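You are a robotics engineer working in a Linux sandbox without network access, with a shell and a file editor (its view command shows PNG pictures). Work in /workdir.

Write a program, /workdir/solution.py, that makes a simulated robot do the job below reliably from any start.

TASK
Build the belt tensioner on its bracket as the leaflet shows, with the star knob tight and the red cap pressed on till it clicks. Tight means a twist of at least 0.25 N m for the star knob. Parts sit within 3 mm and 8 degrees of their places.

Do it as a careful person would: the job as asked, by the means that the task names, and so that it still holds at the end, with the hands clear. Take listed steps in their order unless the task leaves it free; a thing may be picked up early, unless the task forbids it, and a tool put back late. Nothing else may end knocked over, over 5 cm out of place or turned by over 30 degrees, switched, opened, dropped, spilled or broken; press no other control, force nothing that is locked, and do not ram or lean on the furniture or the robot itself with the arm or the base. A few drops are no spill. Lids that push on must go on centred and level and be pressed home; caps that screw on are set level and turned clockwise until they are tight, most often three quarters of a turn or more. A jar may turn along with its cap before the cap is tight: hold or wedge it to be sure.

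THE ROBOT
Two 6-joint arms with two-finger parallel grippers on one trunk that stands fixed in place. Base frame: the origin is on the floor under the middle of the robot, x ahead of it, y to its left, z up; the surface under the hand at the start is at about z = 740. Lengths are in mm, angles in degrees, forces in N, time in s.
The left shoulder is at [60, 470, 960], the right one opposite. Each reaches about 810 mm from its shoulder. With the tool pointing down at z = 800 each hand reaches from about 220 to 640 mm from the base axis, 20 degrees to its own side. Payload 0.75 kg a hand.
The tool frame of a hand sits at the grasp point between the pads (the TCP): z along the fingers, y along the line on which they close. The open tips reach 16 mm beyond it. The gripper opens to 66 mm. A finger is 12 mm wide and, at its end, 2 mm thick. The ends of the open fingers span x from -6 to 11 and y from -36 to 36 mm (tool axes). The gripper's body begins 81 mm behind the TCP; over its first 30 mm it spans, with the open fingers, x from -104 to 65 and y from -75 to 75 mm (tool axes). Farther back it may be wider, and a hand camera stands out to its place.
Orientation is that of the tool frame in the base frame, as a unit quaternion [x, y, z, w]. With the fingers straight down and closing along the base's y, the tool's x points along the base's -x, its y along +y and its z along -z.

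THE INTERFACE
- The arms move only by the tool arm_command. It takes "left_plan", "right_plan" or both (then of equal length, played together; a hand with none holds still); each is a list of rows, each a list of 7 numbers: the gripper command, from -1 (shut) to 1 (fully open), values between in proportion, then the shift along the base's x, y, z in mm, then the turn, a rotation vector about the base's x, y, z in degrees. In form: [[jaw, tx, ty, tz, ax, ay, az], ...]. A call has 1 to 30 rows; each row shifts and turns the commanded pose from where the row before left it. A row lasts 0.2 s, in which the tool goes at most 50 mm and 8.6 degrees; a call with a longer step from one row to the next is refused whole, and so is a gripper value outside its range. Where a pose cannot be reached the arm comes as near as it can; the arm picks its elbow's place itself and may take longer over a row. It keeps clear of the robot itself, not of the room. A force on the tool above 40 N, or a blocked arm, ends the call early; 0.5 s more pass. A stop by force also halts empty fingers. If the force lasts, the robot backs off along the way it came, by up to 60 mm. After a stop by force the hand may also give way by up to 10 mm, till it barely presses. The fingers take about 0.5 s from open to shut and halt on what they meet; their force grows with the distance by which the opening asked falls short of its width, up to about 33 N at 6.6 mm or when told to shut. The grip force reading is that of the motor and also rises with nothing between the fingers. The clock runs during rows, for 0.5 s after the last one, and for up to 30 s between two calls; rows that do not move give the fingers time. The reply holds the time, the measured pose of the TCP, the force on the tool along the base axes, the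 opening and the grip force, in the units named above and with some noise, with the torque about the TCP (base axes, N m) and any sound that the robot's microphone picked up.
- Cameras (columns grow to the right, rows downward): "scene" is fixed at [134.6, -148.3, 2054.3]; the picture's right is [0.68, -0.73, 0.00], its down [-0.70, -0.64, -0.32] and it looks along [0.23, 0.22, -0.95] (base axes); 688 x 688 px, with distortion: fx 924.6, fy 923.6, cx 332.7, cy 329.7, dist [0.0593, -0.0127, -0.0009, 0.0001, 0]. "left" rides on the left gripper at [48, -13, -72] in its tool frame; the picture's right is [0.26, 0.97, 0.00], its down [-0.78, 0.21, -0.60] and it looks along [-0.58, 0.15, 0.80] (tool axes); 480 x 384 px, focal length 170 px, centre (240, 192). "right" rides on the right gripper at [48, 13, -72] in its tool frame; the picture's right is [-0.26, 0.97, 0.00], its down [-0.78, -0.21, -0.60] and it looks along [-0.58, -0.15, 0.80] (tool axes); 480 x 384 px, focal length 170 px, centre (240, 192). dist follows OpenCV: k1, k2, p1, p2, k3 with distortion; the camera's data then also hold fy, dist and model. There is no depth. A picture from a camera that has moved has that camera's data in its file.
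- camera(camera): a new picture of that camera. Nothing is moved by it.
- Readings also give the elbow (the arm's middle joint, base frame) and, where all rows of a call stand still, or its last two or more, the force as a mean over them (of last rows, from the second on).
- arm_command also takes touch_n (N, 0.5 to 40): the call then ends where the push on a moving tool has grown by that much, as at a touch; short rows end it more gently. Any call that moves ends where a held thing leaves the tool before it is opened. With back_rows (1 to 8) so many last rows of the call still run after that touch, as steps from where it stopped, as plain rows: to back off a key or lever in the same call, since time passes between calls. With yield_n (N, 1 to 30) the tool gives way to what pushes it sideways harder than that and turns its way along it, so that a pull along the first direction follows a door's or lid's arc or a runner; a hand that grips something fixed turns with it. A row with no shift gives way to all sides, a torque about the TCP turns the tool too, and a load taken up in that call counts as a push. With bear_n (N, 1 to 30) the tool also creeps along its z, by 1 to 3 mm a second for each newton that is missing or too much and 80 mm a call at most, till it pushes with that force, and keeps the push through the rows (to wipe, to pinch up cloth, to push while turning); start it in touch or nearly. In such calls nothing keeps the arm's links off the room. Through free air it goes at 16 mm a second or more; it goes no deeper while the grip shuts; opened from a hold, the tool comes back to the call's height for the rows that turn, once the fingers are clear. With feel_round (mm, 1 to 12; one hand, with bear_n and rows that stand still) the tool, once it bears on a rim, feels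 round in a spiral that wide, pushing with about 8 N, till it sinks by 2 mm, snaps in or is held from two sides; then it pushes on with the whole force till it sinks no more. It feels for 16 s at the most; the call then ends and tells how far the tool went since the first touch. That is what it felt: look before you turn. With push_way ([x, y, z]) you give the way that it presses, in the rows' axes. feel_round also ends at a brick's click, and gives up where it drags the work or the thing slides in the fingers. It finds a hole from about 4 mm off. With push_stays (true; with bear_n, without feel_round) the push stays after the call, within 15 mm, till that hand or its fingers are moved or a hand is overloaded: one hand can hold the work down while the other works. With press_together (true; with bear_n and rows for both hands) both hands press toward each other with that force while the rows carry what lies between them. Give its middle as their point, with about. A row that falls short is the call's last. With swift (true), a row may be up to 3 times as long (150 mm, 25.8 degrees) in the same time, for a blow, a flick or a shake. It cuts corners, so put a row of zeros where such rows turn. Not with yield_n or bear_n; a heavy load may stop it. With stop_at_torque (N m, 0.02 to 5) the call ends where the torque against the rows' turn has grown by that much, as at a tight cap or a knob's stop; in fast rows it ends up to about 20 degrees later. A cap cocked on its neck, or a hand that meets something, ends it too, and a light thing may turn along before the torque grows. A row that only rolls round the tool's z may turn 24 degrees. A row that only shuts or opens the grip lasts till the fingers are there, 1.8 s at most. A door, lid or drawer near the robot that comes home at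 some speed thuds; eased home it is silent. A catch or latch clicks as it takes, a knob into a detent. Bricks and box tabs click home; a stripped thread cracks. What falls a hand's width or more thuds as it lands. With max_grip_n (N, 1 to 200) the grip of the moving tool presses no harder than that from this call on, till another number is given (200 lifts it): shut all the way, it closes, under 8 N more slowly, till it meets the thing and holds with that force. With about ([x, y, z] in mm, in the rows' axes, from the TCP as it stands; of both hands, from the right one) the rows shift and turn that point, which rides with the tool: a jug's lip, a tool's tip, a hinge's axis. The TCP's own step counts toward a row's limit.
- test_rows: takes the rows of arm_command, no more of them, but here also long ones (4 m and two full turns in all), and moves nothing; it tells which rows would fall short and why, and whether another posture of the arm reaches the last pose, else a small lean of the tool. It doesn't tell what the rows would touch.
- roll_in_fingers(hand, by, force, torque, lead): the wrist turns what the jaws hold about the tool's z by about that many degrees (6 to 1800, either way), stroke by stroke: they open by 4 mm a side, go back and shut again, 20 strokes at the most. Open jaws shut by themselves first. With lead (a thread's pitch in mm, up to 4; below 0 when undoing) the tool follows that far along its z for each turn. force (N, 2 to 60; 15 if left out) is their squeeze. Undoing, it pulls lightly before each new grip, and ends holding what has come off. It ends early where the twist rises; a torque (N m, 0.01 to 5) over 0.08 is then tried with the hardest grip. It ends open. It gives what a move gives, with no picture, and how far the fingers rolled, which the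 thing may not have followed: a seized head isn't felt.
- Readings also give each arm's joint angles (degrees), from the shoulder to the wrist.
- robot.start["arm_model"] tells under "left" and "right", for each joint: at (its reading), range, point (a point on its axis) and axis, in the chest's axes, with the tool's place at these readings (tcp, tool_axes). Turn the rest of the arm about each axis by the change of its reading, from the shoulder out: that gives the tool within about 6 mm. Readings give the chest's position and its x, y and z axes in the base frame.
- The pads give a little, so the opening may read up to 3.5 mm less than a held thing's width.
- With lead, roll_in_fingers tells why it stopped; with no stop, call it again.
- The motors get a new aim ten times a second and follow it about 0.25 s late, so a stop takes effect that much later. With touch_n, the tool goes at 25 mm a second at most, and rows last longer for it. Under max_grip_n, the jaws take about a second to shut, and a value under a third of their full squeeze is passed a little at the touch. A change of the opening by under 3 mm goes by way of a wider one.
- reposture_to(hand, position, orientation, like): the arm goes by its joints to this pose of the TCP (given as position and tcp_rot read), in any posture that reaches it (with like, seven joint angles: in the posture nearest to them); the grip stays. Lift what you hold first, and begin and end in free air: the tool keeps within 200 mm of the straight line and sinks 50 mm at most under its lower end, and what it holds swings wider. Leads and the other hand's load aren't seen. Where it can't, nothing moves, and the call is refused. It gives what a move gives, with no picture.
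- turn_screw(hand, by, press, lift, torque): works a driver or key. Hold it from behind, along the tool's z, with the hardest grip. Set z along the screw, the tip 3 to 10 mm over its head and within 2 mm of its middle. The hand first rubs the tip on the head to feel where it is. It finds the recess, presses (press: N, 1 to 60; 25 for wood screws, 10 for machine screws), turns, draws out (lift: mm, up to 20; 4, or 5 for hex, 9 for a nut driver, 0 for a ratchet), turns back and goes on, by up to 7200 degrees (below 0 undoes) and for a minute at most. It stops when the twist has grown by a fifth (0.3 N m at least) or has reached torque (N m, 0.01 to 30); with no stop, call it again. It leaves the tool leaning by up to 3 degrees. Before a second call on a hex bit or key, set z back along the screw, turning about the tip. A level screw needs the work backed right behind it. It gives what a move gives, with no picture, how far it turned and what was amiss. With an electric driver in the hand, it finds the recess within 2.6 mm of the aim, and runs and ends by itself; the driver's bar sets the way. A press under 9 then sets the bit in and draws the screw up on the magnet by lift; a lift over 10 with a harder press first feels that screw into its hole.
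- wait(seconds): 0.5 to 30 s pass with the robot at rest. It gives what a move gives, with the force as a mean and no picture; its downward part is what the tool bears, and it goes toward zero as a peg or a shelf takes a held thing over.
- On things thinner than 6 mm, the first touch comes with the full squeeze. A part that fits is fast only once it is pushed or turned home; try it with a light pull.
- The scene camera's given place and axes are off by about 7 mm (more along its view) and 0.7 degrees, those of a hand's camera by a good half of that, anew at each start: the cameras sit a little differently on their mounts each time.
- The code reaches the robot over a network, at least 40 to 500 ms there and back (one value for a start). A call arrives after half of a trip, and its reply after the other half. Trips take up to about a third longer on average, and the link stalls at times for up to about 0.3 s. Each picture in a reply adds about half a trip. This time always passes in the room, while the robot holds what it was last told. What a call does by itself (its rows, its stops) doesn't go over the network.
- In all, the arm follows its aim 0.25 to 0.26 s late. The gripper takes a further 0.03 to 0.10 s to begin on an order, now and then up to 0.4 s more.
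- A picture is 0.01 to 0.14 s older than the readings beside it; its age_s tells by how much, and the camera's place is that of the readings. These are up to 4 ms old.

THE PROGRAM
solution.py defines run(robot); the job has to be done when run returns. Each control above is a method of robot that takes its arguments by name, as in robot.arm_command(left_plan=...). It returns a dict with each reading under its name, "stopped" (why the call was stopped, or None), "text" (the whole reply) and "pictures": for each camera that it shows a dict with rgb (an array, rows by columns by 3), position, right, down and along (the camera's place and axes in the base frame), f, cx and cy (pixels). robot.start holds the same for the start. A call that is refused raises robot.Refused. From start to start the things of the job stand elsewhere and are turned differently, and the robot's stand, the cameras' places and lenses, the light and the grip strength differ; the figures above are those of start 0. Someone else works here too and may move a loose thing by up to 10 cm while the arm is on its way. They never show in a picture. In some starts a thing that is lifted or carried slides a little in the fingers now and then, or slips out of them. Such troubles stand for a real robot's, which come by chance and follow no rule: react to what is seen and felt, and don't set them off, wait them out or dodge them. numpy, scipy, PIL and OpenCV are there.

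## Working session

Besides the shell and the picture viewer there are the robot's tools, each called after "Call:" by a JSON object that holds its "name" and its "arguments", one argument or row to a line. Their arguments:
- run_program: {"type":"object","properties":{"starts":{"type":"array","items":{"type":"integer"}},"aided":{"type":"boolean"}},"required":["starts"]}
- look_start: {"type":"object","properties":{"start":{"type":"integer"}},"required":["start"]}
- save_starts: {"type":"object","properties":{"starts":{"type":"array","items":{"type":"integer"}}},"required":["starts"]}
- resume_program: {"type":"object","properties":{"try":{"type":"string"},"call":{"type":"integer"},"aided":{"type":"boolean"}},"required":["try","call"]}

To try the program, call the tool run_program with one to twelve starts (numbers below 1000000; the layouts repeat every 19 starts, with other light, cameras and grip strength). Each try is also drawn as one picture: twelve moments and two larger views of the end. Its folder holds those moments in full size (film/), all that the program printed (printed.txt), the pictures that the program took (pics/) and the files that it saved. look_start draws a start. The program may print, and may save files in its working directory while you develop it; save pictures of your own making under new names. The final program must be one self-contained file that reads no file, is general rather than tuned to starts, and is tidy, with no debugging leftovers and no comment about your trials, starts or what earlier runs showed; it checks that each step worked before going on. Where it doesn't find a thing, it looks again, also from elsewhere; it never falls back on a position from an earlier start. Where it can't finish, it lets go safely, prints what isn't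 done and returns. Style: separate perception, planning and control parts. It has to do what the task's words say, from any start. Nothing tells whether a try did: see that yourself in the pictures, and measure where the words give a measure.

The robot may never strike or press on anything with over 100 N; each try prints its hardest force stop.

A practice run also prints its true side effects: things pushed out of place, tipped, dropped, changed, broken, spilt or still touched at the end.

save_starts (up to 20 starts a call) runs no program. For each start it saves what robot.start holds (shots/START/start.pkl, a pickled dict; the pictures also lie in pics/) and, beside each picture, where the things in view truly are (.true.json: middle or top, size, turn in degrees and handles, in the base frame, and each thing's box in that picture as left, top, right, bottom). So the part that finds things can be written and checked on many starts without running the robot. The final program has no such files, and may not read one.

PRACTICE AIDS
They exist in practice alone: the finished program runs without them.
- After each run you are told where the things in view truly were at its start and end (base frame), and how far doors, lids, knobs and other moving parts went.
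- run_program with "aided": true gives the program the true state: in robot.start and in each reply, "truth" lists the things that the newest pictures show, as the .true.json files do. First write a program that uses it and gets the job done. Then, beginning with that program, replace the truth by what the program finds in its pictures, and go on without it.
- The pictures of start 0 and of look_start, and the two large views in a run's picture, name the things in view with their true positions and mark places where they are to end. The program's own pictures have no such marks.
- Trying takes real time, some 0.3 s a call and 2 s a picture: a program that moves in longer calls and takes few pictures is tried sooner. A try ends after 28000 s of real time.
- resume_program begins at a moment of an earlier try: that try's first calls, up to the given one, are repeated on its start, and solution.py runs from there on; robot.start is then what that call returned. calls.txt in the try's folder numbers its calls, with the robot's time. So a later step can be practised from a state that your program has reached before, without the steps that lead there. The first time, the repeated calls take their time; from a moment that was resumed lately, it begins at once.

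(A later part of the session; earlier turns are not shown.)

View /workdir/runs/029_start42/film.png

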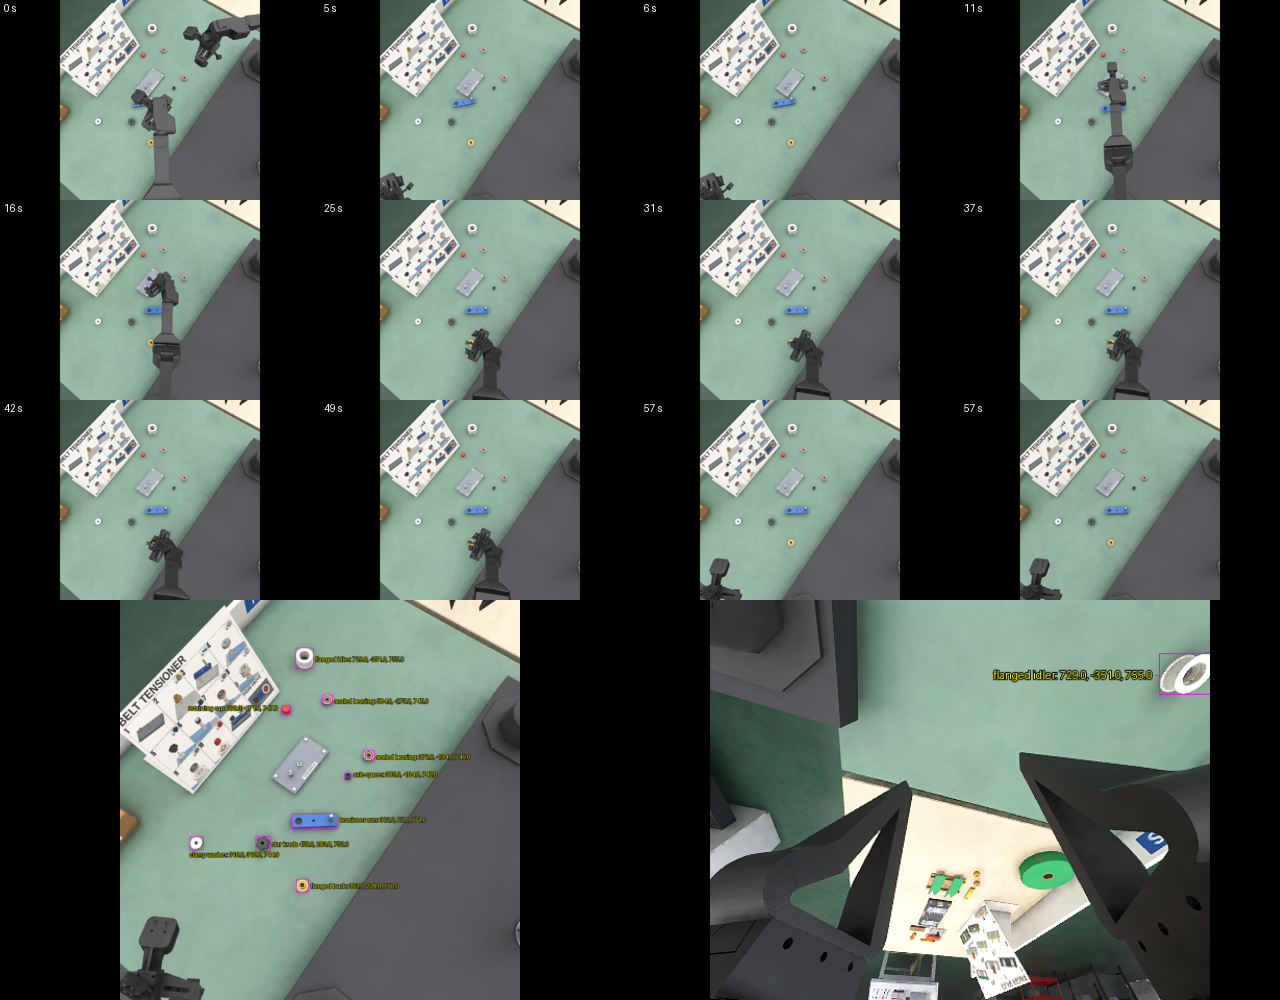

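```bash
cd /workdir && wc -l src/* dev/*.py && cat src/00_header.py src/10_geometry.py src/20_things.py src/30_robot.py
```

```text
    18 src/00_header.py
    82 src/10_geometry.py
   106 src/20_things.py
    82 src/30_robot.py
   179 src/40_pictures.py
   253 src/45_edges.py
    88 src/50_calibration.py
   120 src/55_sight.py
   210 src/60_planning.py
   202 src/70_control.py
   102 src/80_scout.py
   121 src/85_carry.py
   201 src/90_job.py
    11 dev/an1.py
    25 dev/an10.py
    22 dev/an2.py
    11 dev/an3.py
    26 dev/an4.py
    12 dev/an5.py
    12 dev/an6.py
    18 dev/an7.py
     8 dev/an8.py
    32 dev/an9.py
    15 dev/build.py
    57 dev/cal_bracket.py
    50 dev/cal_finger.py
    27 dev/cal_kin.py
    76 dev/dims.py
    14 dev/dims2.py
    13 dev/ed.py
    59 dev/fit0.py
    55 dev/hook.py
    58 dev/probe_lib.py
    19 dev/replay.py
    21 dev/show.py
  1845 dev/sol.py
    28 dev/test_plan.py
    17 dev/test_scene.py
    27 dev/util.py
    12 dev/x1.py
     3 dev/x2.py
     8 dev/x3.py
  4345 total
"""Builds the belt tensioner on its bracket, in the order of the leaflet.

Perception finds the parts by colour and measures them by fitting their edges. Each hand
calibrates its joints and its camera on the bracket and on its own fingers.
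Planning chooses the hand, the lean of the tool and paths that clear everything on the bench.
Control moves the soft, sticky arms and keeps track of where they have really got to.
The job picks, aligns, seats and checks each part, tightens the knob and presses the cap home.
"""

import itertools
import math
import re
from dataclasses import dataclass, replace

import cv2
import numpy as np
from scipy import linalg, ndimage
from scipy.spatial.transform import Rotation
# =====================================================================================
# Geometry helpers (lengths in mm, angles in degrees, poses as 4 x 4 matrices)
# =====================================================================================

UP = np.array([0.0, 0.0, 1.0])


def turn(vector):
    return Rotation.from_rotvec(vector, degrees=True).as_matrix()


def turn_vector(matrix):
    return Rotation.from_matrix(matrix[:3, :3]).as_rotvec(degrees=True)


def rot_y(angle):
    c, s = math.cos(math.radians(angle)), math.sin(math.radians(angle))
    return np.array([[c, 0.0, s], [0.0, 1.0, 0.0], [-s, 0.0, c]])


def rot_z(angle):
    c, s = math.cos(math.radians(angle)), math.sin(math.radians(angle))
    return np.array([[c, -s, 0.0], [s, c, 0.0], [0.0, 0.0, 1.0]])


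def pose(position=(0, 0, 0), rotation=None):
    result = np.eye(4)
    result[:3, 3] = position
    if rotation is not None:
        result[:3, :3] = rotation
    return result


def inverse(frame):
    return pose(-frame[:3, :3].T @ frame[:3, 3], frame[:3, :3].T)


def apply(frame, points):
    return np.asarray(points, float) @ frame[:3, :3].T + frame[:3, 3]


def shifted(frame, shift):
    return pose(frame[:3, 3] + shift, frame[:3, :3])


def nudged(frame, step, pivot=None):
    """The frame shifted by step[:3] and turned by step[3:6] about the pivot, in outer axes."""
    pivot = frame[:3, 3] if pivot is None else pivot
    rotation = turn(step[3:6])
    return pose(pivot + step[:3] + rotation @ (frame[:3, 3] - pivot), rotation @ frame[:3, :3])


def difference(frame, other):
    """The step that nudges other onto frame."""
    return np.r_[frame[:3, 3] - other[:3, 3], turn_vector(frame[:3, :3] @ other[:3, :3].T)]


def length(vector):
    return float(np.linalg.norm(vector))


def apart(point, other):
    """The distance between two points as seen from above."""
    return length(np.subtract(point[:2], other[:2]))


def heading(vector):
    return math.degrees(math.atan2(vector[1], vector[0]))


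def wrapped(angle, period=360.0):
    return (angle + period / 2) % period - period / 2


def lean_of(frame):
    """The angle between a frame's z axis and the vertical."""
    return math.degrees(math.acos(min(1.0, abs(frame[2, 2]))))


def levelled(frame, z):
    """The frame set upright at the height z."""
    return pose((frame[0, 3], frame[1, 3], z), rot_z(heading(frame[:3, 0])))
# =====================================================================================
# The things of the job
# =====================================================================================

BENCH = 740.0
WORK_AREA = (190.0, 810.0, -620.0, 640.0)  # x from, x to, y from, y to

# The bracket's frame lies on the bench under the stud, square to the robot.
PLATE_X, PLATE_Y, PLATE_TOP = (-45.0, 45.0), (-130.0, 40.0), 10.0
STUD_TOP, PIN_TOP, COLLAR_TOP, AXLE_TOP = 43.8, 24.0, 15.5, 78.5
POST_RADIUS, THREAD_PITCH = 6.0, 1.25

# The tensioner arm's frame lies under its pivot hole, with x toward the axle.
ARM_X, ARM_THICKNESS, ARM_YAW = (-19.0, 108.0), 13.6, -90.0
PIN_AT, AXLE_AT = 42.0, 90.0


@dataclass(frozen=True)
class Handle:
    """Where the fingers take a part."""
    width: float
    floor: float  # how far the fingertips stay above the part's foot
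    depth: float = 3.2  # how far up the fingers the middle of the grip lies
    at: float = 0.0  # its place along the part's x
    yaw_step: int = 12  # the turn from one way of taking it to the next
    toll: float = 0.0  # how much worse it is than the best handle

    @property
    def opening(self):
        return min(FULL_GAP, self.width + 18.0)


@dataclass(frozen=True)
class Kind:
    """A kind of part. Its frame lies in the middle of its foot."""
    name: str
    radius: float
    height: float
    handle: Handle
    round: bool = True


BUSH = Kind("flanged bush", 16.0, 19.0, Handle(19.0, 8.0))
ARM = Kind("tensioner arm", 17.0, ARM_THICKNESS, Handle(34.0, 0.0, 4.5, 54.0, 180), False)
WASHER = Kind("clamp washer", 17.0, 8.0, Handle(34.0, 0.0))
KNOB = Kind("star knob", 19.0, 23.0, Handle(36.0, 10.0, 5.0, 0.0, 30), False)
SPACER = Kind("axle spacer", 9.5, 10.0, Handle(19.0, 0.0))
BEARING = Kind("sealed bearing", 16.0, 10.0, Handle(32.0, 1.2))
IDLER = Kind("flanged idler", 28.0, 30.0, Handle(56.0, 17.5, 10.0))
CAP = Kind("retaining cap", 13.0, 15.0, Handle(26.0, 3.5))
BAR_HANDLES = [ARM.handle, replace(ARM.handle, at=38.0, toll=0.8), replace(ARM.handle, at=22.0, toll=2.0),
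               replace(ARM.handle, at=8.0, toll=4.0)]
AXLE_HANDLE = Handle(2 * POST_RADIUS, 28.0, 7.0, AXLE_AT, toll=3.0)


@dataclass(frozen=True)
class Step:
    """A part goes down a post; the heights are those of its foot over the bench."""
    kind: Kind
    entry: float
    seat: float
    fall: float = 0.0  # the last stretch, where the fingers cannot follow it

    @property
    def on_axle(self):
        return self.entry == AXLE_TOP


STEPS = (Step(BUSH, STUD_TOP, 10.0), Step(ARM, STUD_TOP, COLLAR_TOP), Step(WASHER, STUD_TOP, 29.5),
         Step(KNOB, STUD_TOP, 37.5), Step(SPACER, AXLE_TOP, 29.5), Step(BEARING, AXLE_TOP, 39.5),
         Step(IDLER, AXLE_TOP, 39.5), Step(BEARING, AXLE_TOP, 59.5, 9.0), Step(CAP, AXLE_TOP, 69.5))


@dataclass(eq=False)
class Part:
    kind: Kind
    frame: np.ndarray

    @property
    def position(self):
        return self.frame[:3, 3]

    @property
    def middle(self):
        return apply(self.frame, (self.kind.handle.at, 0.0, self.kind.height / 2))

    def cylinders(self):
        """Cylinders (x, y, radius, top) in the part's frame that together enclose it."""
        if self.kind is not ARM:
            return [(0.0, 0.0, self.kind.radius, self.kind.height)]
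        bar = [(x, 0.0, 20.0, ARM_THICKNESS) for x in np.linspace(-6.0, 95.0, 6)]
        return bar + [(AXLE_AT, 0.0, POST_RADIUS, AXLE_TOP - COLLAR_TOP)]

    def hulls(self):
        """One set of points in the base frame for each of the enclosing cylinders."""
        return [apply(self.frame, cylinder_points(*cylinder)) for cylinder in self.cylinders()]


def cylinder_points(x, y, radius, top, count=12):
    angles = np.linspace(0.0, 2 * math.pi, count, endpoint=False)
    ring = np.c_[x + radius * np.cos(angles), y + radius * np.sin(angles), np.zeros(count)]
    return np.vstack([ring, ring + top * UP])


def hulls_of(parts):
    return [hull for part in parts for hull in part.hulls()]
# =====================================================================================
# The robot's build
# =====================================================================================

UPPER_ARM, FOREARM, TOOL_LENGTH = np.array([59.55, 0.0, 300.0]), 300.0, 199.7
FULL_GAP, TIP_WIDTH = 66.0, 9.5
PINCH = np.array([2.6, 0.0, 15.4])  # where the fingertips meet, in the tool frame

# Sections through a finger: z, x from, x to, inner and outer face beyond half the gap.
FINGER = np.array([(15.5, -2.0, 7.5, 0.0, 2.5), (8.0, -5.0, 9.5, 0.7, 6.0),
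                   (0.0, -8.0, 11.0, 1.5, 9.5), (-12.0, -12.0, 14.0, 2.6, 15.0),
                   (-26.0, -17.0, 17.0, 4.0, 22.0), (-42.0, -23.0, 21.0, 5.5, 30.0),
                   (-58.0, -28.0, 33.0, 5.0, 38.0), (-81.0, -28.0, 28.0, 0.0, 38.0)])
# Boxes (x, y and z spans) round the gripper's body, the hand camera and the block opposite.
HAND_BOXES = (((-38, 38), (-75, 75), (-110, -81)), ((38, 65), (-25, 25), (-90, -66)),
              ((-122, -60), (-25, 25), (-145, -100)))


def finger_sections(gap, side):
    """The corners of one finger's sections in the tool frame (sections x 4 x 3)."""
    return np.array([[(x, side * (gap / 2 + y), z) for x in (x0, x1) for y in (y0, y1)]
                     for z, x0, x1, y0, y1 in FINGER])


def box_points(spans, step=16.0):
    return np.array(list(itertools.product(
        *(np.linspace(low, high, int((high - low) / step) + 2) for low, high in spans[:2]), spans[2])))


BODY_POINTS = np.vstack([box_points(box) for box in HAND_BOXES])


def finger_points(gap):
    return np.vstack([finger_sections(gap, side).reshape(-1, 3) for side in (-1, 1)])


def finger_hulls(tool, gap):
    return [apply(tool, np.vstack(pair)) for side in (-1, 1)
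            for pair in zip(finger_sections(gap, side), finger_sections(gap, side)[1:])]


def tool_at(point, lean, yaw, depth=0.0):
    """The tool's pose with its fingers level on both sides of a point, which lies that deep in them.

    The camera is on the side that yaw points to; a positive lean brings it over the point.
    """
    axes = rot_z(yaw) @ rot_y(180.0 - lean) @ rot_z(180.0)
    return pose(point - axes @ (PINCH - depth * UP), axes)


class Linkage:
    """The nominal kinematics of one arm; the left arm mirrors the right one."""

    def __init__(self, shoulder):
        self.shoulder = np.asarray(shoulder, float)
        self.mirror = -1.0 if shoulder[1] > 0 else 1.0
        self.mount = pose((48.0, 12.8 * self.mirror, -72.3),
                          rot_z(14.85 * self.mirror) @ rot_y(-36.65) @ rot_z(90.0))

    def tool(self, joints):
        waist = rot_z(self.mirror * joints[0])
        forearm = waist @ rot_y(joints[1] + joints[2])
        axes = forearm @ rot_z(self.mirror * joints[3]) @ rot_y(joints[4]) @ rot_z(self.mirror * joints[5])
        elbow = self.shoulder + waist @ rot_y(joints[1]) @ UPPER_ARM
        return pose(elbow + FOREARM * forearm[:, 2] + TOOL_LENGTH * axes[:, 2], axes)

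    def joints(self, tool):
        """The elbow-up joint angles for a tool pose, or None where it is out of reach."""
        wrist = tool[:3, 3] - TOOL_LENGTH * tool[:3, 2] - self.shoulder
        upper = math.hypot(UPPER_ARM[0], UPPER_ARM[2])
        cosine = (wrist @ wrist - upper ** 2 - FOREARM ** 2) / (2 * upper * FOREARM)
        if abs(cosine) > 1:
            return None
        bend, crank = math.acos(cosine), math.atan2(UPPER_ARM[0], UPPER_ARM[2])
        shoulder = math.degrees(math.atan2(math.hypot(wrist[0], wrist[1]), wrist[2]) - crank
                                - math.atan2(FOREARM * math.sin(bend), upper + FOREARM * cosine))
        elbow = math.degrees(bend + crank)
        rest = (rot_z(heading(wrist)) @ rot_y(shoulder + elbow)).T @ tool[:3, :3]
        return np.array([self.mirror * heading(wrist), shoulder, elbow,
                         self.mirror * heading(rest[:, 2]),
                         math.degrees(math.acos(max(-1.0, min(1.0, rest[2, 2])))),
                         self.mirror * heading((-rest[2, 0], rest[2, 1]))])
```

```bash
cd /workdir && cat src/40_pictures.py src/45_edges.py
```

```text
# =====================================================================================
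# Perception: cameras, and finding things by colour
# =====================================================================================

LIGHT, GREEN, RED, BLUE, GOLD, WHITE = range(6)
CHANNELS = np.array([(0.299, 0.587, 0.114), (-0.5, 1.0, -0.5), (1.0, -1.0, 0.0),
                     (-1.0, 0.0, 0.9), (1.0, 0.0, -0.6), (1.0, 0.0, 0.0)], np.float32)
BENCH_COLOUR = np.array([125.0, 160.0, 130.0], np.float32)


@dataclass
class Camera:
    frame: np.ndarray
    focal: np.ndarray
    centre: np.ndarray
    distortion: np.ndarray = None

    @classmethod
    def of(cls, shot):
        axes = Rotation.from_matrix(np.array([shot["right"], shot["down"], shot["along"]]).T)
        return cls(pose(shot["position"], axes.as_matrix()),
                   np.array([shot["f"], shot.get("fy", shot["f"])]),
                   np.array([shot["cx"], shot["cy"]]) - 0.5, shot.get("dist"))

    @property
    def eye(self):
        return self.frame[:3, 3]

    def depth(self, points):
        return (points - self.eye) @ self.frame[:3, 2]

    def project(self, points):
        local = (points - self.eye) @ self.frame[:3, :3]
        flat = local[..., :2] / np.maximum(local[..., 2:], 1.0)
        if self.distortion is not None:
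            square = np.minimum((flat ** 2).sum(-1, keepdims=True), 1.5)
            flat = flat * (1 + self.distortion[0] * square + self.distortion[1] * square ** 2)
        return flat * self.focal + self.centre

    def slide(self, point, z):
        """The point moved along its line of sight to the height z."""
        return self.eye + (point - self.eye) * (z - self.eye[2]) / (point[2] - self.eye[2])


class Picture:
    def __init__(self, shot):
        self.rgb = np.asarray(shot["rgb"], np.float32)
        self.channels = [np.ascontiguousarray(self.rgb @ weights) for weights in CHANNELS]
        self.size = np.array(self.rgb.shape[1::-1])
        self.camera = Camera.of(shot)

    def cover(self, hulls, margin):
        """The mask of the pixels that convex sets of points hide, widened by a margin."""
        mask = np.zeros(self.rgb.shape[:2], np.uint8)
        for points in hulls:
            points = points[self.camera.depth(points) > 5.0]
            if len(points) > 2:
                corners = np.clip(self.camera.project(points), -4000, 4000).round().astype(np.int32)
                cv2.fillConvexPoly(mask, cv2.convexHull(corners), 1)
        return cv2.dilate(mask, disc(margin)) > 0


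def disc(radius):
    return cv2.getStructuringElement(cv2.MORPH_ELLIPSE, (2 * radius + 1, 2 * radius + 1))


@dataclass
class Patch:
    """A patch of one colour on the bench."""
    centre: np.ndarray
    sides: tuple
    yaw: float
    area: float
    cells: tuple
    on_bench: float  # the share of its surroundings that is bare bench or bracket


class PlanView:
    """A picture laid flat on the bench and sorted into the colours of the parts."""
    CELL, LEVEL = 1.25, BENCH + PLATE_TOP

    def __init__(self, picture, hidden, area=WORK_AREA):
        self.camera, self.corner = picture.camera, np.array([area[0], area[2]])
        x, y = np.meshgrid(np.arange(area[0], area[1], self.CELL),
                           np.arange(area[2], area[3], self.CELL), indexing="ij")
        self.points = np.dstack([x, y, np.full_like(x, self.LEVEL)])
        pixels = self.camera.project(self.points).astype(np.float32)
        rgb = cv2.GaussianBlur(cv2.remap(picture.rgb, pixels, None, cv2.INTER_LINEAR), (0, 0), 0.6)
        self.seen = cv2.remap((~hidden).astype(np.uint8), pixels, None, cv2.INTER_NEAREST) > 0
        sample = rgb[self.seen][::7]
        greenish = sample[(sample @ CHANNELS[GREEN] > 0.1 * sample[:, 1]) & (sample[:, 1] > 95)]
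        if len(greenish):
            rgb *= BENCH_COLOUR / np.median(greenish, axis=0)
        red, green, blue = cv2.split(rgb)
        self.light = rgb @ CHANNELS[LIGHT]
        self.red = self.seen & (red > 1.22 * green) & (green - blue < 0.2 * red) & (red > 90)
        self.gold = self.seen & (green - blue > 0.24 * red) & (red > 0.97 * green) & (red > 70)
        self.blue = self.seen & (blue > 1.6 * red) & (blue > 1.15 * green) & (blue > 70)
        self.dark = self.seen & (rgb.max(-1) < 100)
        self.green = self.seen & (green > 1.11 * red) & (green > 1.08 * blue) & ~self.dark
        self.grey = self.seen & ~(self.red | self.gold | self.blue | self.dark | self.green)
        self.white = self.grey & (self.light > 180)
        self.ground = self.green.copy()

    def patches(self, mask, smallest, largest, opening=0):
        mask = ndimage.binary_fill_holes(cv2.morphologyEx(mask.astype(np.uint8), cv2.MORPH_CLOSE, disc(1)))
        labels, _ = ndimage.label(cv2.morphologyEx(mask.astype(np.uint8), cv2.MORPH_OPEN, disc(opening)))
        for number, box in enumerate(ndimage.find_objects(labels), 1):
            box = tuple(slice(max(0, span.start - 10), span.stop + 10) for span in box)
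            inside = (labels[box] == number).astype(np.uint8)
            area = inside.sum() * self.CELL ** 2
            if not smallest <= area <= largest:
                continue
            round_it = (cv2.dilate(inside, disc(9)) > cv2.dilate(inside, disc(5))) & self.seen[box]
            cells = np.argwhere(inside) + (box[0].start, box[1].start)
            centre, (first, second), yaw = cv2.minAreaRect(cells.astype(np.float32))
            yield Patch(np.r_[self.corner + self.CELL * np.array(centre), self.LEVEL],
                        tuple(self.CELL * (side + 1) for side in sorted((first, second))),
                        yaw if first > second else yaw + 90.0, area, tuple(cells.T),
                        self.ground[box][round_it].sum() / max(1, round_it.sum()))

    def bracket(self):
        """The bracket's frame, or None."""
        for patch in self.patches(self.grey, 12000, 20000, opening=25):
            if abs(patch.sides[0] - 91) < 9 and abs(patch.sides[1] - 172) < 12 and patch.on_bench > 0.4:
                return pose((patch.centre[0], patch.centre[1] - np.mean(PLATE_Y), BENCH))
        return None

    def leaflet(self):
        """Upright cylinders (x, y, radius, top) along the leaflet, which leans away from the robot."""
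        posts = []
        for patch in self.patches(self.white, 4000, math.inf, opening=4):
            cells = self.points[patch.cells]
            if patch.sides[1] > 200:
                for y in np.arange(cells[:, 1].min(), cells[:, 1].max() + 15, 30.0):
                    foot = cells[abs(cells[:, 1] - y) < 20, 0].min(initial=WORK_AREA[1])
                    posts += [(foot + 22 + back, y, 25.0, BENCH + 50 + 2 * back) for back in (0, 25, 55)]
        return posts

    def parts(self, bracket):
        """The loose parts in view, those that stand out most clearly first."""
        x, y, _ = np.moveaxis(self.points - bracket[:3, 3], -1, 0)
        plate = (abs(x) < PLATE_X[1] + 3) & (y > PLATE_Y[0] - 3) & (y < PLATE_Y[1] + 3)
        self.ground = self.green | (plate & self.grey)
        white = self.white
        if (plate & self.grey).any():
            white = white & ~(plate & (self.light < 1.15 * np.median(self.light[plate & self.grey])))
        found = [(ARM, 10.0, patch) for patch in self.patches(self.blue, 2500, 9000)]
        found += [(BUSH, 6.0, patch) for patch in self.patches(self.gold, 350, 1800)]
        for patch in self.patches(self.red, 150, 1400):
            core = np.linalg.norm(self.points[patch.cells] - patch.centre, axis=1) < 6.0
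            solid = core.any() and self.red[patch.cells][core].mean() > 0.8
            found.append((CAP, 9.0, patch) if solid else (BEARING, 10.0, patch))
        for patch in self.patches(self.dark, 150, 2600, opening=3):
            found.append((KNOB, 17.0, patch) if patch.sides[0] > 28.5 else (SPACER, 5.0, patch))
        for patch in self.patches(white, 500, 7000, opening=6):
            if self.red[patch.cells].mean() < 0.08:
                found.append((IDLER, 25.0, patch) if patch.sides[0] > 46 else (WASHER, 8.0, patch))
        found.sort(key=lambda entry: -entry[2].on_bench)
        return [self._part(*entry) for entry in found if self._plausible(*entry)]

    def _plausible(self, kind, level, patch):
        scale = (self.camera.eye[2] - BENCH - level) / (self.camera.eye[2] - self.LEVEL)
        width = 27.0 if kind is BEARING else 2 * kind.radius
        span = ARM_X[1] - ARM_X[0] if kind is ARM else width
        return (patch.on_bench > 0.4 and -7 < scale * patch.sides[0] - width < 12
                and -0.2 * span < scale * patch.sides[1] - span < 22)

    def _part(self, kind, level, patch):
        frame = pose(np.r_[self.camera.slide(patch.centre, BENCH + level)[:2], BENCH], rot_z(patch.yaw))
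        if kind is not ARM:
            return Part(kind, frame)

        def darkness(candidate):
            hole = self.camera.slide(candidate[:3, 3] + ARM_THICKNESS * UP, self.LEVEL)
            return -self.light[np.linalg.norm(self.points - hole, axis=-1) < 8.0].sum()

        ways = [frame @ pose(rotation=rot_z(yaw)) @ pose((-np.mean(ARM_X), 0, 0)) for yaw in (0, 180)]
        return Part(kind, max(ways, key=darkness))
# =====================================================================================
# Perception: measuring things by their edges
#
# An edge sample is a row of ten numbers: a point, the way the edge runs, the way its
# colour channel rises across it, and that channel.
# =====================================================================================

EDGE_NOISE = 0.5  # pixels, for one sample
FAINTEST_EDGE = np.array([7.0, 2.5, 5.0, 5.0, 5.0, 5.0])  # grey levels per pixel, by channel


def line_edge(start, end, rising, channel, count):
    start, span = np.array(start, float), np.subtract(end, start)
    shares = (np.arange(count)[:, None] + 0.5) / count
    return np.c_[start + span * shares, np.tile(np.r_[span / length(span), rising, channel], (count, 1))]


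def ring_edge(centre, radius, rising, channel, count, lobes=0.0):
    """A level ring, perhaps with six lobes; rising is +1 where the channel rises outward."""
    angles = np.linspace(0.0, 2 * math.pi, count, endpoint=False)[:, None]
    spokes = np.hstack([np.cos(angles), np.sin(angles), 0 * angles])
    radii = radius + lobes * np.cos(6 * angles)
    along = np.cross(UP, spokes) - spokes * 6 * lobes * np.sin(6 * angles) / radii
    return np.c_[centre + radii * spokes, along, rising * np.cross(along, UP), np.full(count, channel)]


def facing(edges, eye):
    """Which samples of an anticlockwise upper rim have their wall turned toward the eye."""
    return ((eye - edges[:, :3]) * np.cross(edges[:, 3:6], UP)).sum(1) > 0


def outline(rim, bottom, eye):
    """The silhouette of an upright prism, given its upper rim."""
    edges = rim.copy()
    edges[facing(rim, eye), 2] = bottom
    return edges


def beside_post(edges, eye, x, y, radius, top):
    """The samples that an upright post does not hide."""
    start, sight = edges[:, :2] - (x, y), eye - edges[:, :3]
    nearest = -(start * sight[:, :2]).sum(1) / ((sight[:, :2] ** 2).sum(1) + 1e-9)
    share = np.clip(nearest, 0.0, np.maximum(0.0, (top - edges[:, 2]) / sight[:, 2]))
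    return edges[np.linalg.norm(start + share[:, None] * sight[:, :2], axis=1) > radius + 1.0]


def box_rim(xs, ys, z, rising, channel, step=4.0, margin=1.5):
    corners = np.array([(xs[0], ys[0], z), (xs[1], ys[0], z), (xs[1], ys[1], z), (xs[0], ys[1], z)])
    sides = []
    for start, end in zip(corners, np.roll(corners, -1, axis=0)):
        along = (end - start) / length(end - start)
        sides.append(line_edge(start + margin * along, end - margin * along, rising * np.cross(along, UP),
                               channel, max(4, round(length(end - start) / step))))
    return np.vstack(sides)


def bracket_edges(eye):
    plate = box_rim(PLATE_X, PLATE_Y, PLATE_TOP - 1.4, 1, GREEN, margin=5.0)
    label = box_rim((-40.7, -29.35), (-77.2, -12.85), PLATE_TOP + 0.2, -1, LIGHT, step=3.2)
    bolts = [ring_edge((x, y, 12.9), 4.76, -1, LIGHT, 18) for x in (-34.05, 34.05) for y in (-119.05, 29.05)]
    collar = ring_edge((0.0, -PIN_AT, COLLAR_TOP), 6.8, -1, LIGHT, 24)
    stud = ring_edge((0.0, 0.0, STUD_TOP), 2.9, -1, LIGHT, 12)
    return np.vstack([plate[~facing(plate, eye)], label, collar, stud] + bolts)


def bush_edges(eye):
    flange = ring_edge(5.5 * UP, BUSH.radius, -1, GOLD, 48)
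    sleeve = ring_edge(BUSH.height * UP, 8.9, -1, GOLD, 36)
    return np.vstack([beside_post(flange, eye, 0.0, 0.0, 9.5, BUSH.height), sleeve[facing(sleeve, eye)],
                      ring_edge(BUSH.height * UP, 6.0, 1, LIGHT, 28)])


def arm_edges(eye):
    bar = outline(box_rim(ARM_X, (-17.05, 17.05), ARM_THICKNESS, -1, BLUE, step=2.5), 0.0, eye)
    holes = [ring_edge((0.0, 0.0, ARM_THICKNESS), 10.25, 1, LIGHT, 28),
             ring_edge((PIN_AT, 0.0, ARM_THICKNESS), 3.35, 1, LIGHT, 10)]
    return np.vstack([beside_post(np.vstack([bar] + holes), eye, AXLE_AT, 0.0, POST_RADIUS, 63.0),
                      ring_edge((AXLE_AT, 0.0, 62.2), 4.5, -1, LIGHT, 20)])


def washer_edges(eye):
    return np.vstack([ring_edge(WASHER.height * UP, 16.3, -1, WHITE, 48),
                      ring_edge(WASHER.height * UP, 4.58, 1, LIGHT, 24)])


def knob_outline(eye):
    return outline(ring_edge(21.0 * UP, 17.6, 1, LIGHT, 72, lobes=1.85), 12.0, eye)


def knob_edges(eye):
    return np.vstack([knob_outline(eye), ring_edge(KNOB.height * UP, 4.1, 1, LIGHT, 18)])


def spacer_outline(eye):
    return outline(ring_edge(SPACER.height * UP, SPACER.radius, 1, LIGHT, 40), 0.0, eye)


def spacer_edges(eye):
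    return np.vstack([spacer_outline(eye), ring_edge(SPACER.height * UP, 6.4, 1, LIGHT, 24)])


def see_through(radius, top, eye):
    """The bright opening of a dark part's bore, once the part is off the bench."""
    edges = ring_edge(top * UP, radius, -1, LIGHT, 24)
    edges[~facing(edges, eye), 2] = 0.0
    sight = eye - edges[:, :3]
    crossing = edges[:, :3] + sight * (top - 2 * edges[:, 2:3]) / sight[:, 2:]
    return edges[np.linalg.norm(crossing[:, :2], axis=1) < radius]


def lifted_knob_edges(eye):
    return np.vstack([knob_outline(eye), see_through(4.1, KNOB.height, eye)])


def lifted_spacer_edges(eye):
    return np.vstack([spacer_outline(eye), see_through(6.4, SPACER.height, eye)])


def bearing_edges(eye):
    return np.vstack([ring_edge(10.0 * UP, 15.6, -1, WHITE, 36), ring_edge(10.6 * UP, 13.0, -1, RED, 36),
                      ring_edge(10.6 * UP, 9.0, 1, RED, 28), ring_edge(10.0 * UP, 6.35, 1, LIGHT, 24)])


def idler_edges(eye):
    return np.vstack([ring_edge(IDLER.height * UP, IDLER.radius, -1, WHITE, 64),
                      ring_edge(IDLER.height * UP, 16.3, 1, LIGHT, 48)])


def cap_edges(eye):
    return outline(ring_edge(14.0 * UP, 12.7, -1, RED, 56), 0.0, eye)


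def lifted_cap_edges(eye):
    return ring_edge(14.5 * UP, 12.3, -1, RED, 56)


EDGES_OF = {BUSH: bush_edges, ARM: arm_edges, WASHER: washer_edges, KNOB: knob_edges,
            SPACER: spacer_edges, BEARING: bearing_edges, IDLER: idler_edges, CAP: cap_edges}
LIFTED_EDGES_OF = {**EDGES_OF, KNOB: lifted_knob_edges, SPACER: lifted_spacer_edges, CAP: lifted_cap_edges}
MOUNTED_EDGES_OF = {**EDGES_OF, KNOB: knob_outline, SPACER: spacer_outline}


class Trace:
    """Edge samples as a camera would show them."""

    def __init__(self, picture, camera, edges, hidden=None):
        pixels = camera.project(edges[:, :3])
        shown = (camera.depth(edges[:, :3]) > 10.0) & ((pixels > 4) & (pixels < picture.size - 5)).all(1)
        if hidden is not None:
            columns, rows = pixels[shown].round().astype(int).T
            shown[shown] = ~hidden[rows, columns]
        self.picture, self.points, self.pixels = picture, edges[shown, :3], pixels[shown]
        self.channels = edges[shown, 9].astype(int)
        along, rising = (camera.project(self.points + 0.1 * edges[shown, first:first + 3]) - self.pixels
                         for first in (3, 6))
        self.along = along / (np.linalg.norm(along, axis=1, keepdims=True) + 1e-9)
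        normals = self.along[:, ::-1] * (1, -1)
        self.normals = normals * np.sign((normals * rising).sum(1, keepdims=True))

    def search(self, reach):
        """How far along its normal the picture shows each sample, and whether it does."""
        steps = np.arange(-reach - 2, reach + 2.01, 0.5)
        profiles = np.zeros((len(self.pixels), len(steps)))
        for channel, aside in itertools.product(np.unique(self.channels), (-1, 0, 1)):
            chosen = self.channels == channel
            places = (self.pixels + aside * self.along)[chosen, None] + steps[:, None] * self.normals[chosen, None]
            profiles[chosen] += cv2.remap(self.picture.channels[channel], places.astype(np.float32), None,
                                          cv2.INTER_CUBIC, borderMode=cv2.BORDER_REPLICATE) / 3
        slopes = (profiles[:, 4:] - profiles[:, :-4] + profiles[:, 3:-1] - profiles[:, 1:-3]) / 3
        before, middle, after, steps = slopes[:, :-2], slopes[:, 1:-1], slopes[:, 2:], steps[3:-3]
        merit = np.where((middle >= before) & (middle > after), middle * np.exp(-0.5 * (steps / reach) ** 2), 0)
        best = np.arange(len(merit)), merit.argmax(1)
        bend = np.minimum(before[best] - 2 * middle[best] + after[best], -1e-6)
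        return (steps[best[1]] + 0.25 * (before[best] - after[best]) / bend,
                (merit[best] > 0) & (middle[best] > FAINTEST_EDGE[self.channels]))

    def best_shift(self, slopes, span):
        """The merit and the size of the shift within the span that matches the picture best."""
        merit = np.zeros((2 * span + 1, 2 * span + 1), np.float32)
        for (column, row), normal, channel in zip(self.pixels.round().astype(int), self.normals, self.channels):
            window = slopes[channel][row:row + 2 * span + 1, column:column + 2 * span + 1]
            merit += np.maximum(0.0, window @ normal) ** 2
        return merit.max(), np.array(np.unravel_index(merit.argmax(), merit.shape))[::-1] - span


class EdgeFit:
    """Finds the unknowns at which a model's edges lie on those of a picture.

    model(eye) gives the edge samples; view(unknowns) gives the camera in the model's frame.
    Beforehand the unknowns are zero, with the given covariance.
    """

    def __init__(self, picture, hidden, model, view, covariance):
        self.picture, self.hidden, self.model, self.view = picture, hidden, model, view
        self.prior = self.covariance = covariance
        self.unknowns = np.zeros(len(covariance))
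        self.shown = self.matched = 0

    @property
    def support(self):
        """The share of the samples in view that the picture bears out."""
        return self.matched / max(self.shown, 1)

    def _trace(self, unknowns, hidden):
        camera = self.view(unknowns)
        return Trace(self.picture, camera, self.model(camera.eye), hidden)

    def _jacobian(self, unknowns, points):
        here = self.view(unknowns).project(points)
        return np.dstack([(self.view(unknowns + step).project(points) - here) / 1e-3
                          for step in 1e-3 * np.eye(len(unknowns))])

    def sweep(self, span, trials=None):
        """Sets the unknowns roughly, by sliding each trial across the picture."""
        trials = [self.unknowns] if trials is None else trials
        traces = [self._trace(trial, None) for trial in trials]
        slopes = {}
        for channel in set(np.concatenate([trace.channels for trace in traces])):
            slope = np.dstack(np.gradient(cv2.GaussianBlur(self.picture.channels[channel], (0, 0), 1.5))[::-1])
            slope /= np.linalg.norm(slope, axis=2, keepdims=True) + 0.8 * FAINTEST_EDGE[channel]
            slopes[channel] = np.pad(slope * ~self.hidden[..., None], ((span, span), (span, span), (0, 0)))
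        shifts = [trace.best_shift(slopes, span) for trace in traces]
        best = int(np.argmax([merit for merit, _ in shifts]))
        if shifts[best][0] > 0:
            jacobian = self._jacobian(trials[best], traces[best].points).reshape(-1, len(self.unknowns))
            wanted = np.tile(shifts[best][1], len(traces[best].points))
            self.unknowns = trials[best] + np.linalg.solve(
                jacobian.T @ jacobian + np.linalg.inv(self.prior), jacobian.T @ wanted)
        return self

    def refine(self, reaches=(5, 3, 2, 2)):
        """Robust least squares on the edges found within ever smaller reaches."""
        count = len(self.unknowns)
        information = np.eye(count + 1) / 0.3 ** 2  # the last unknown: how far glare moves all edges
        information[:count, :count] = np.linalg.inv(self.prior)
        for reach in reaches:
            trace = self._trace(self.unknowns, self.hidden)
            self.shown, self.matched = len(trace.points), 0
            if self.shown < 6:
                break
            offsets, found = trace.search(reach)
            offsets = offsets[found]
            jacobian = np.einsum("ij,ijk->ik", trace.normals, self._jacobian(self.unknowns, trace.points))
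            jacobian = np.c_[jacobian[found], np.ones(len(offsets))]
            misses = offsets
            for _ in range(5):
                weighted = jacobian.T / (1 + (misses / (0.25 * reach)) ** 2) / EDGE_NOISE ** 2
                covariance = np.linalg.inv(weighted @ jacobian + information)
                step = covariance @ (weighted @ offsets - information[:, :count] @ self.unknowns)
                misses = offsets - jacobian @ step
            self.unknowns, self.covariance = self.unknowns + step[:count], covariance[:count, :count]
            self.matched = int((abs(misses) < 0.8).sum())
        return self
```

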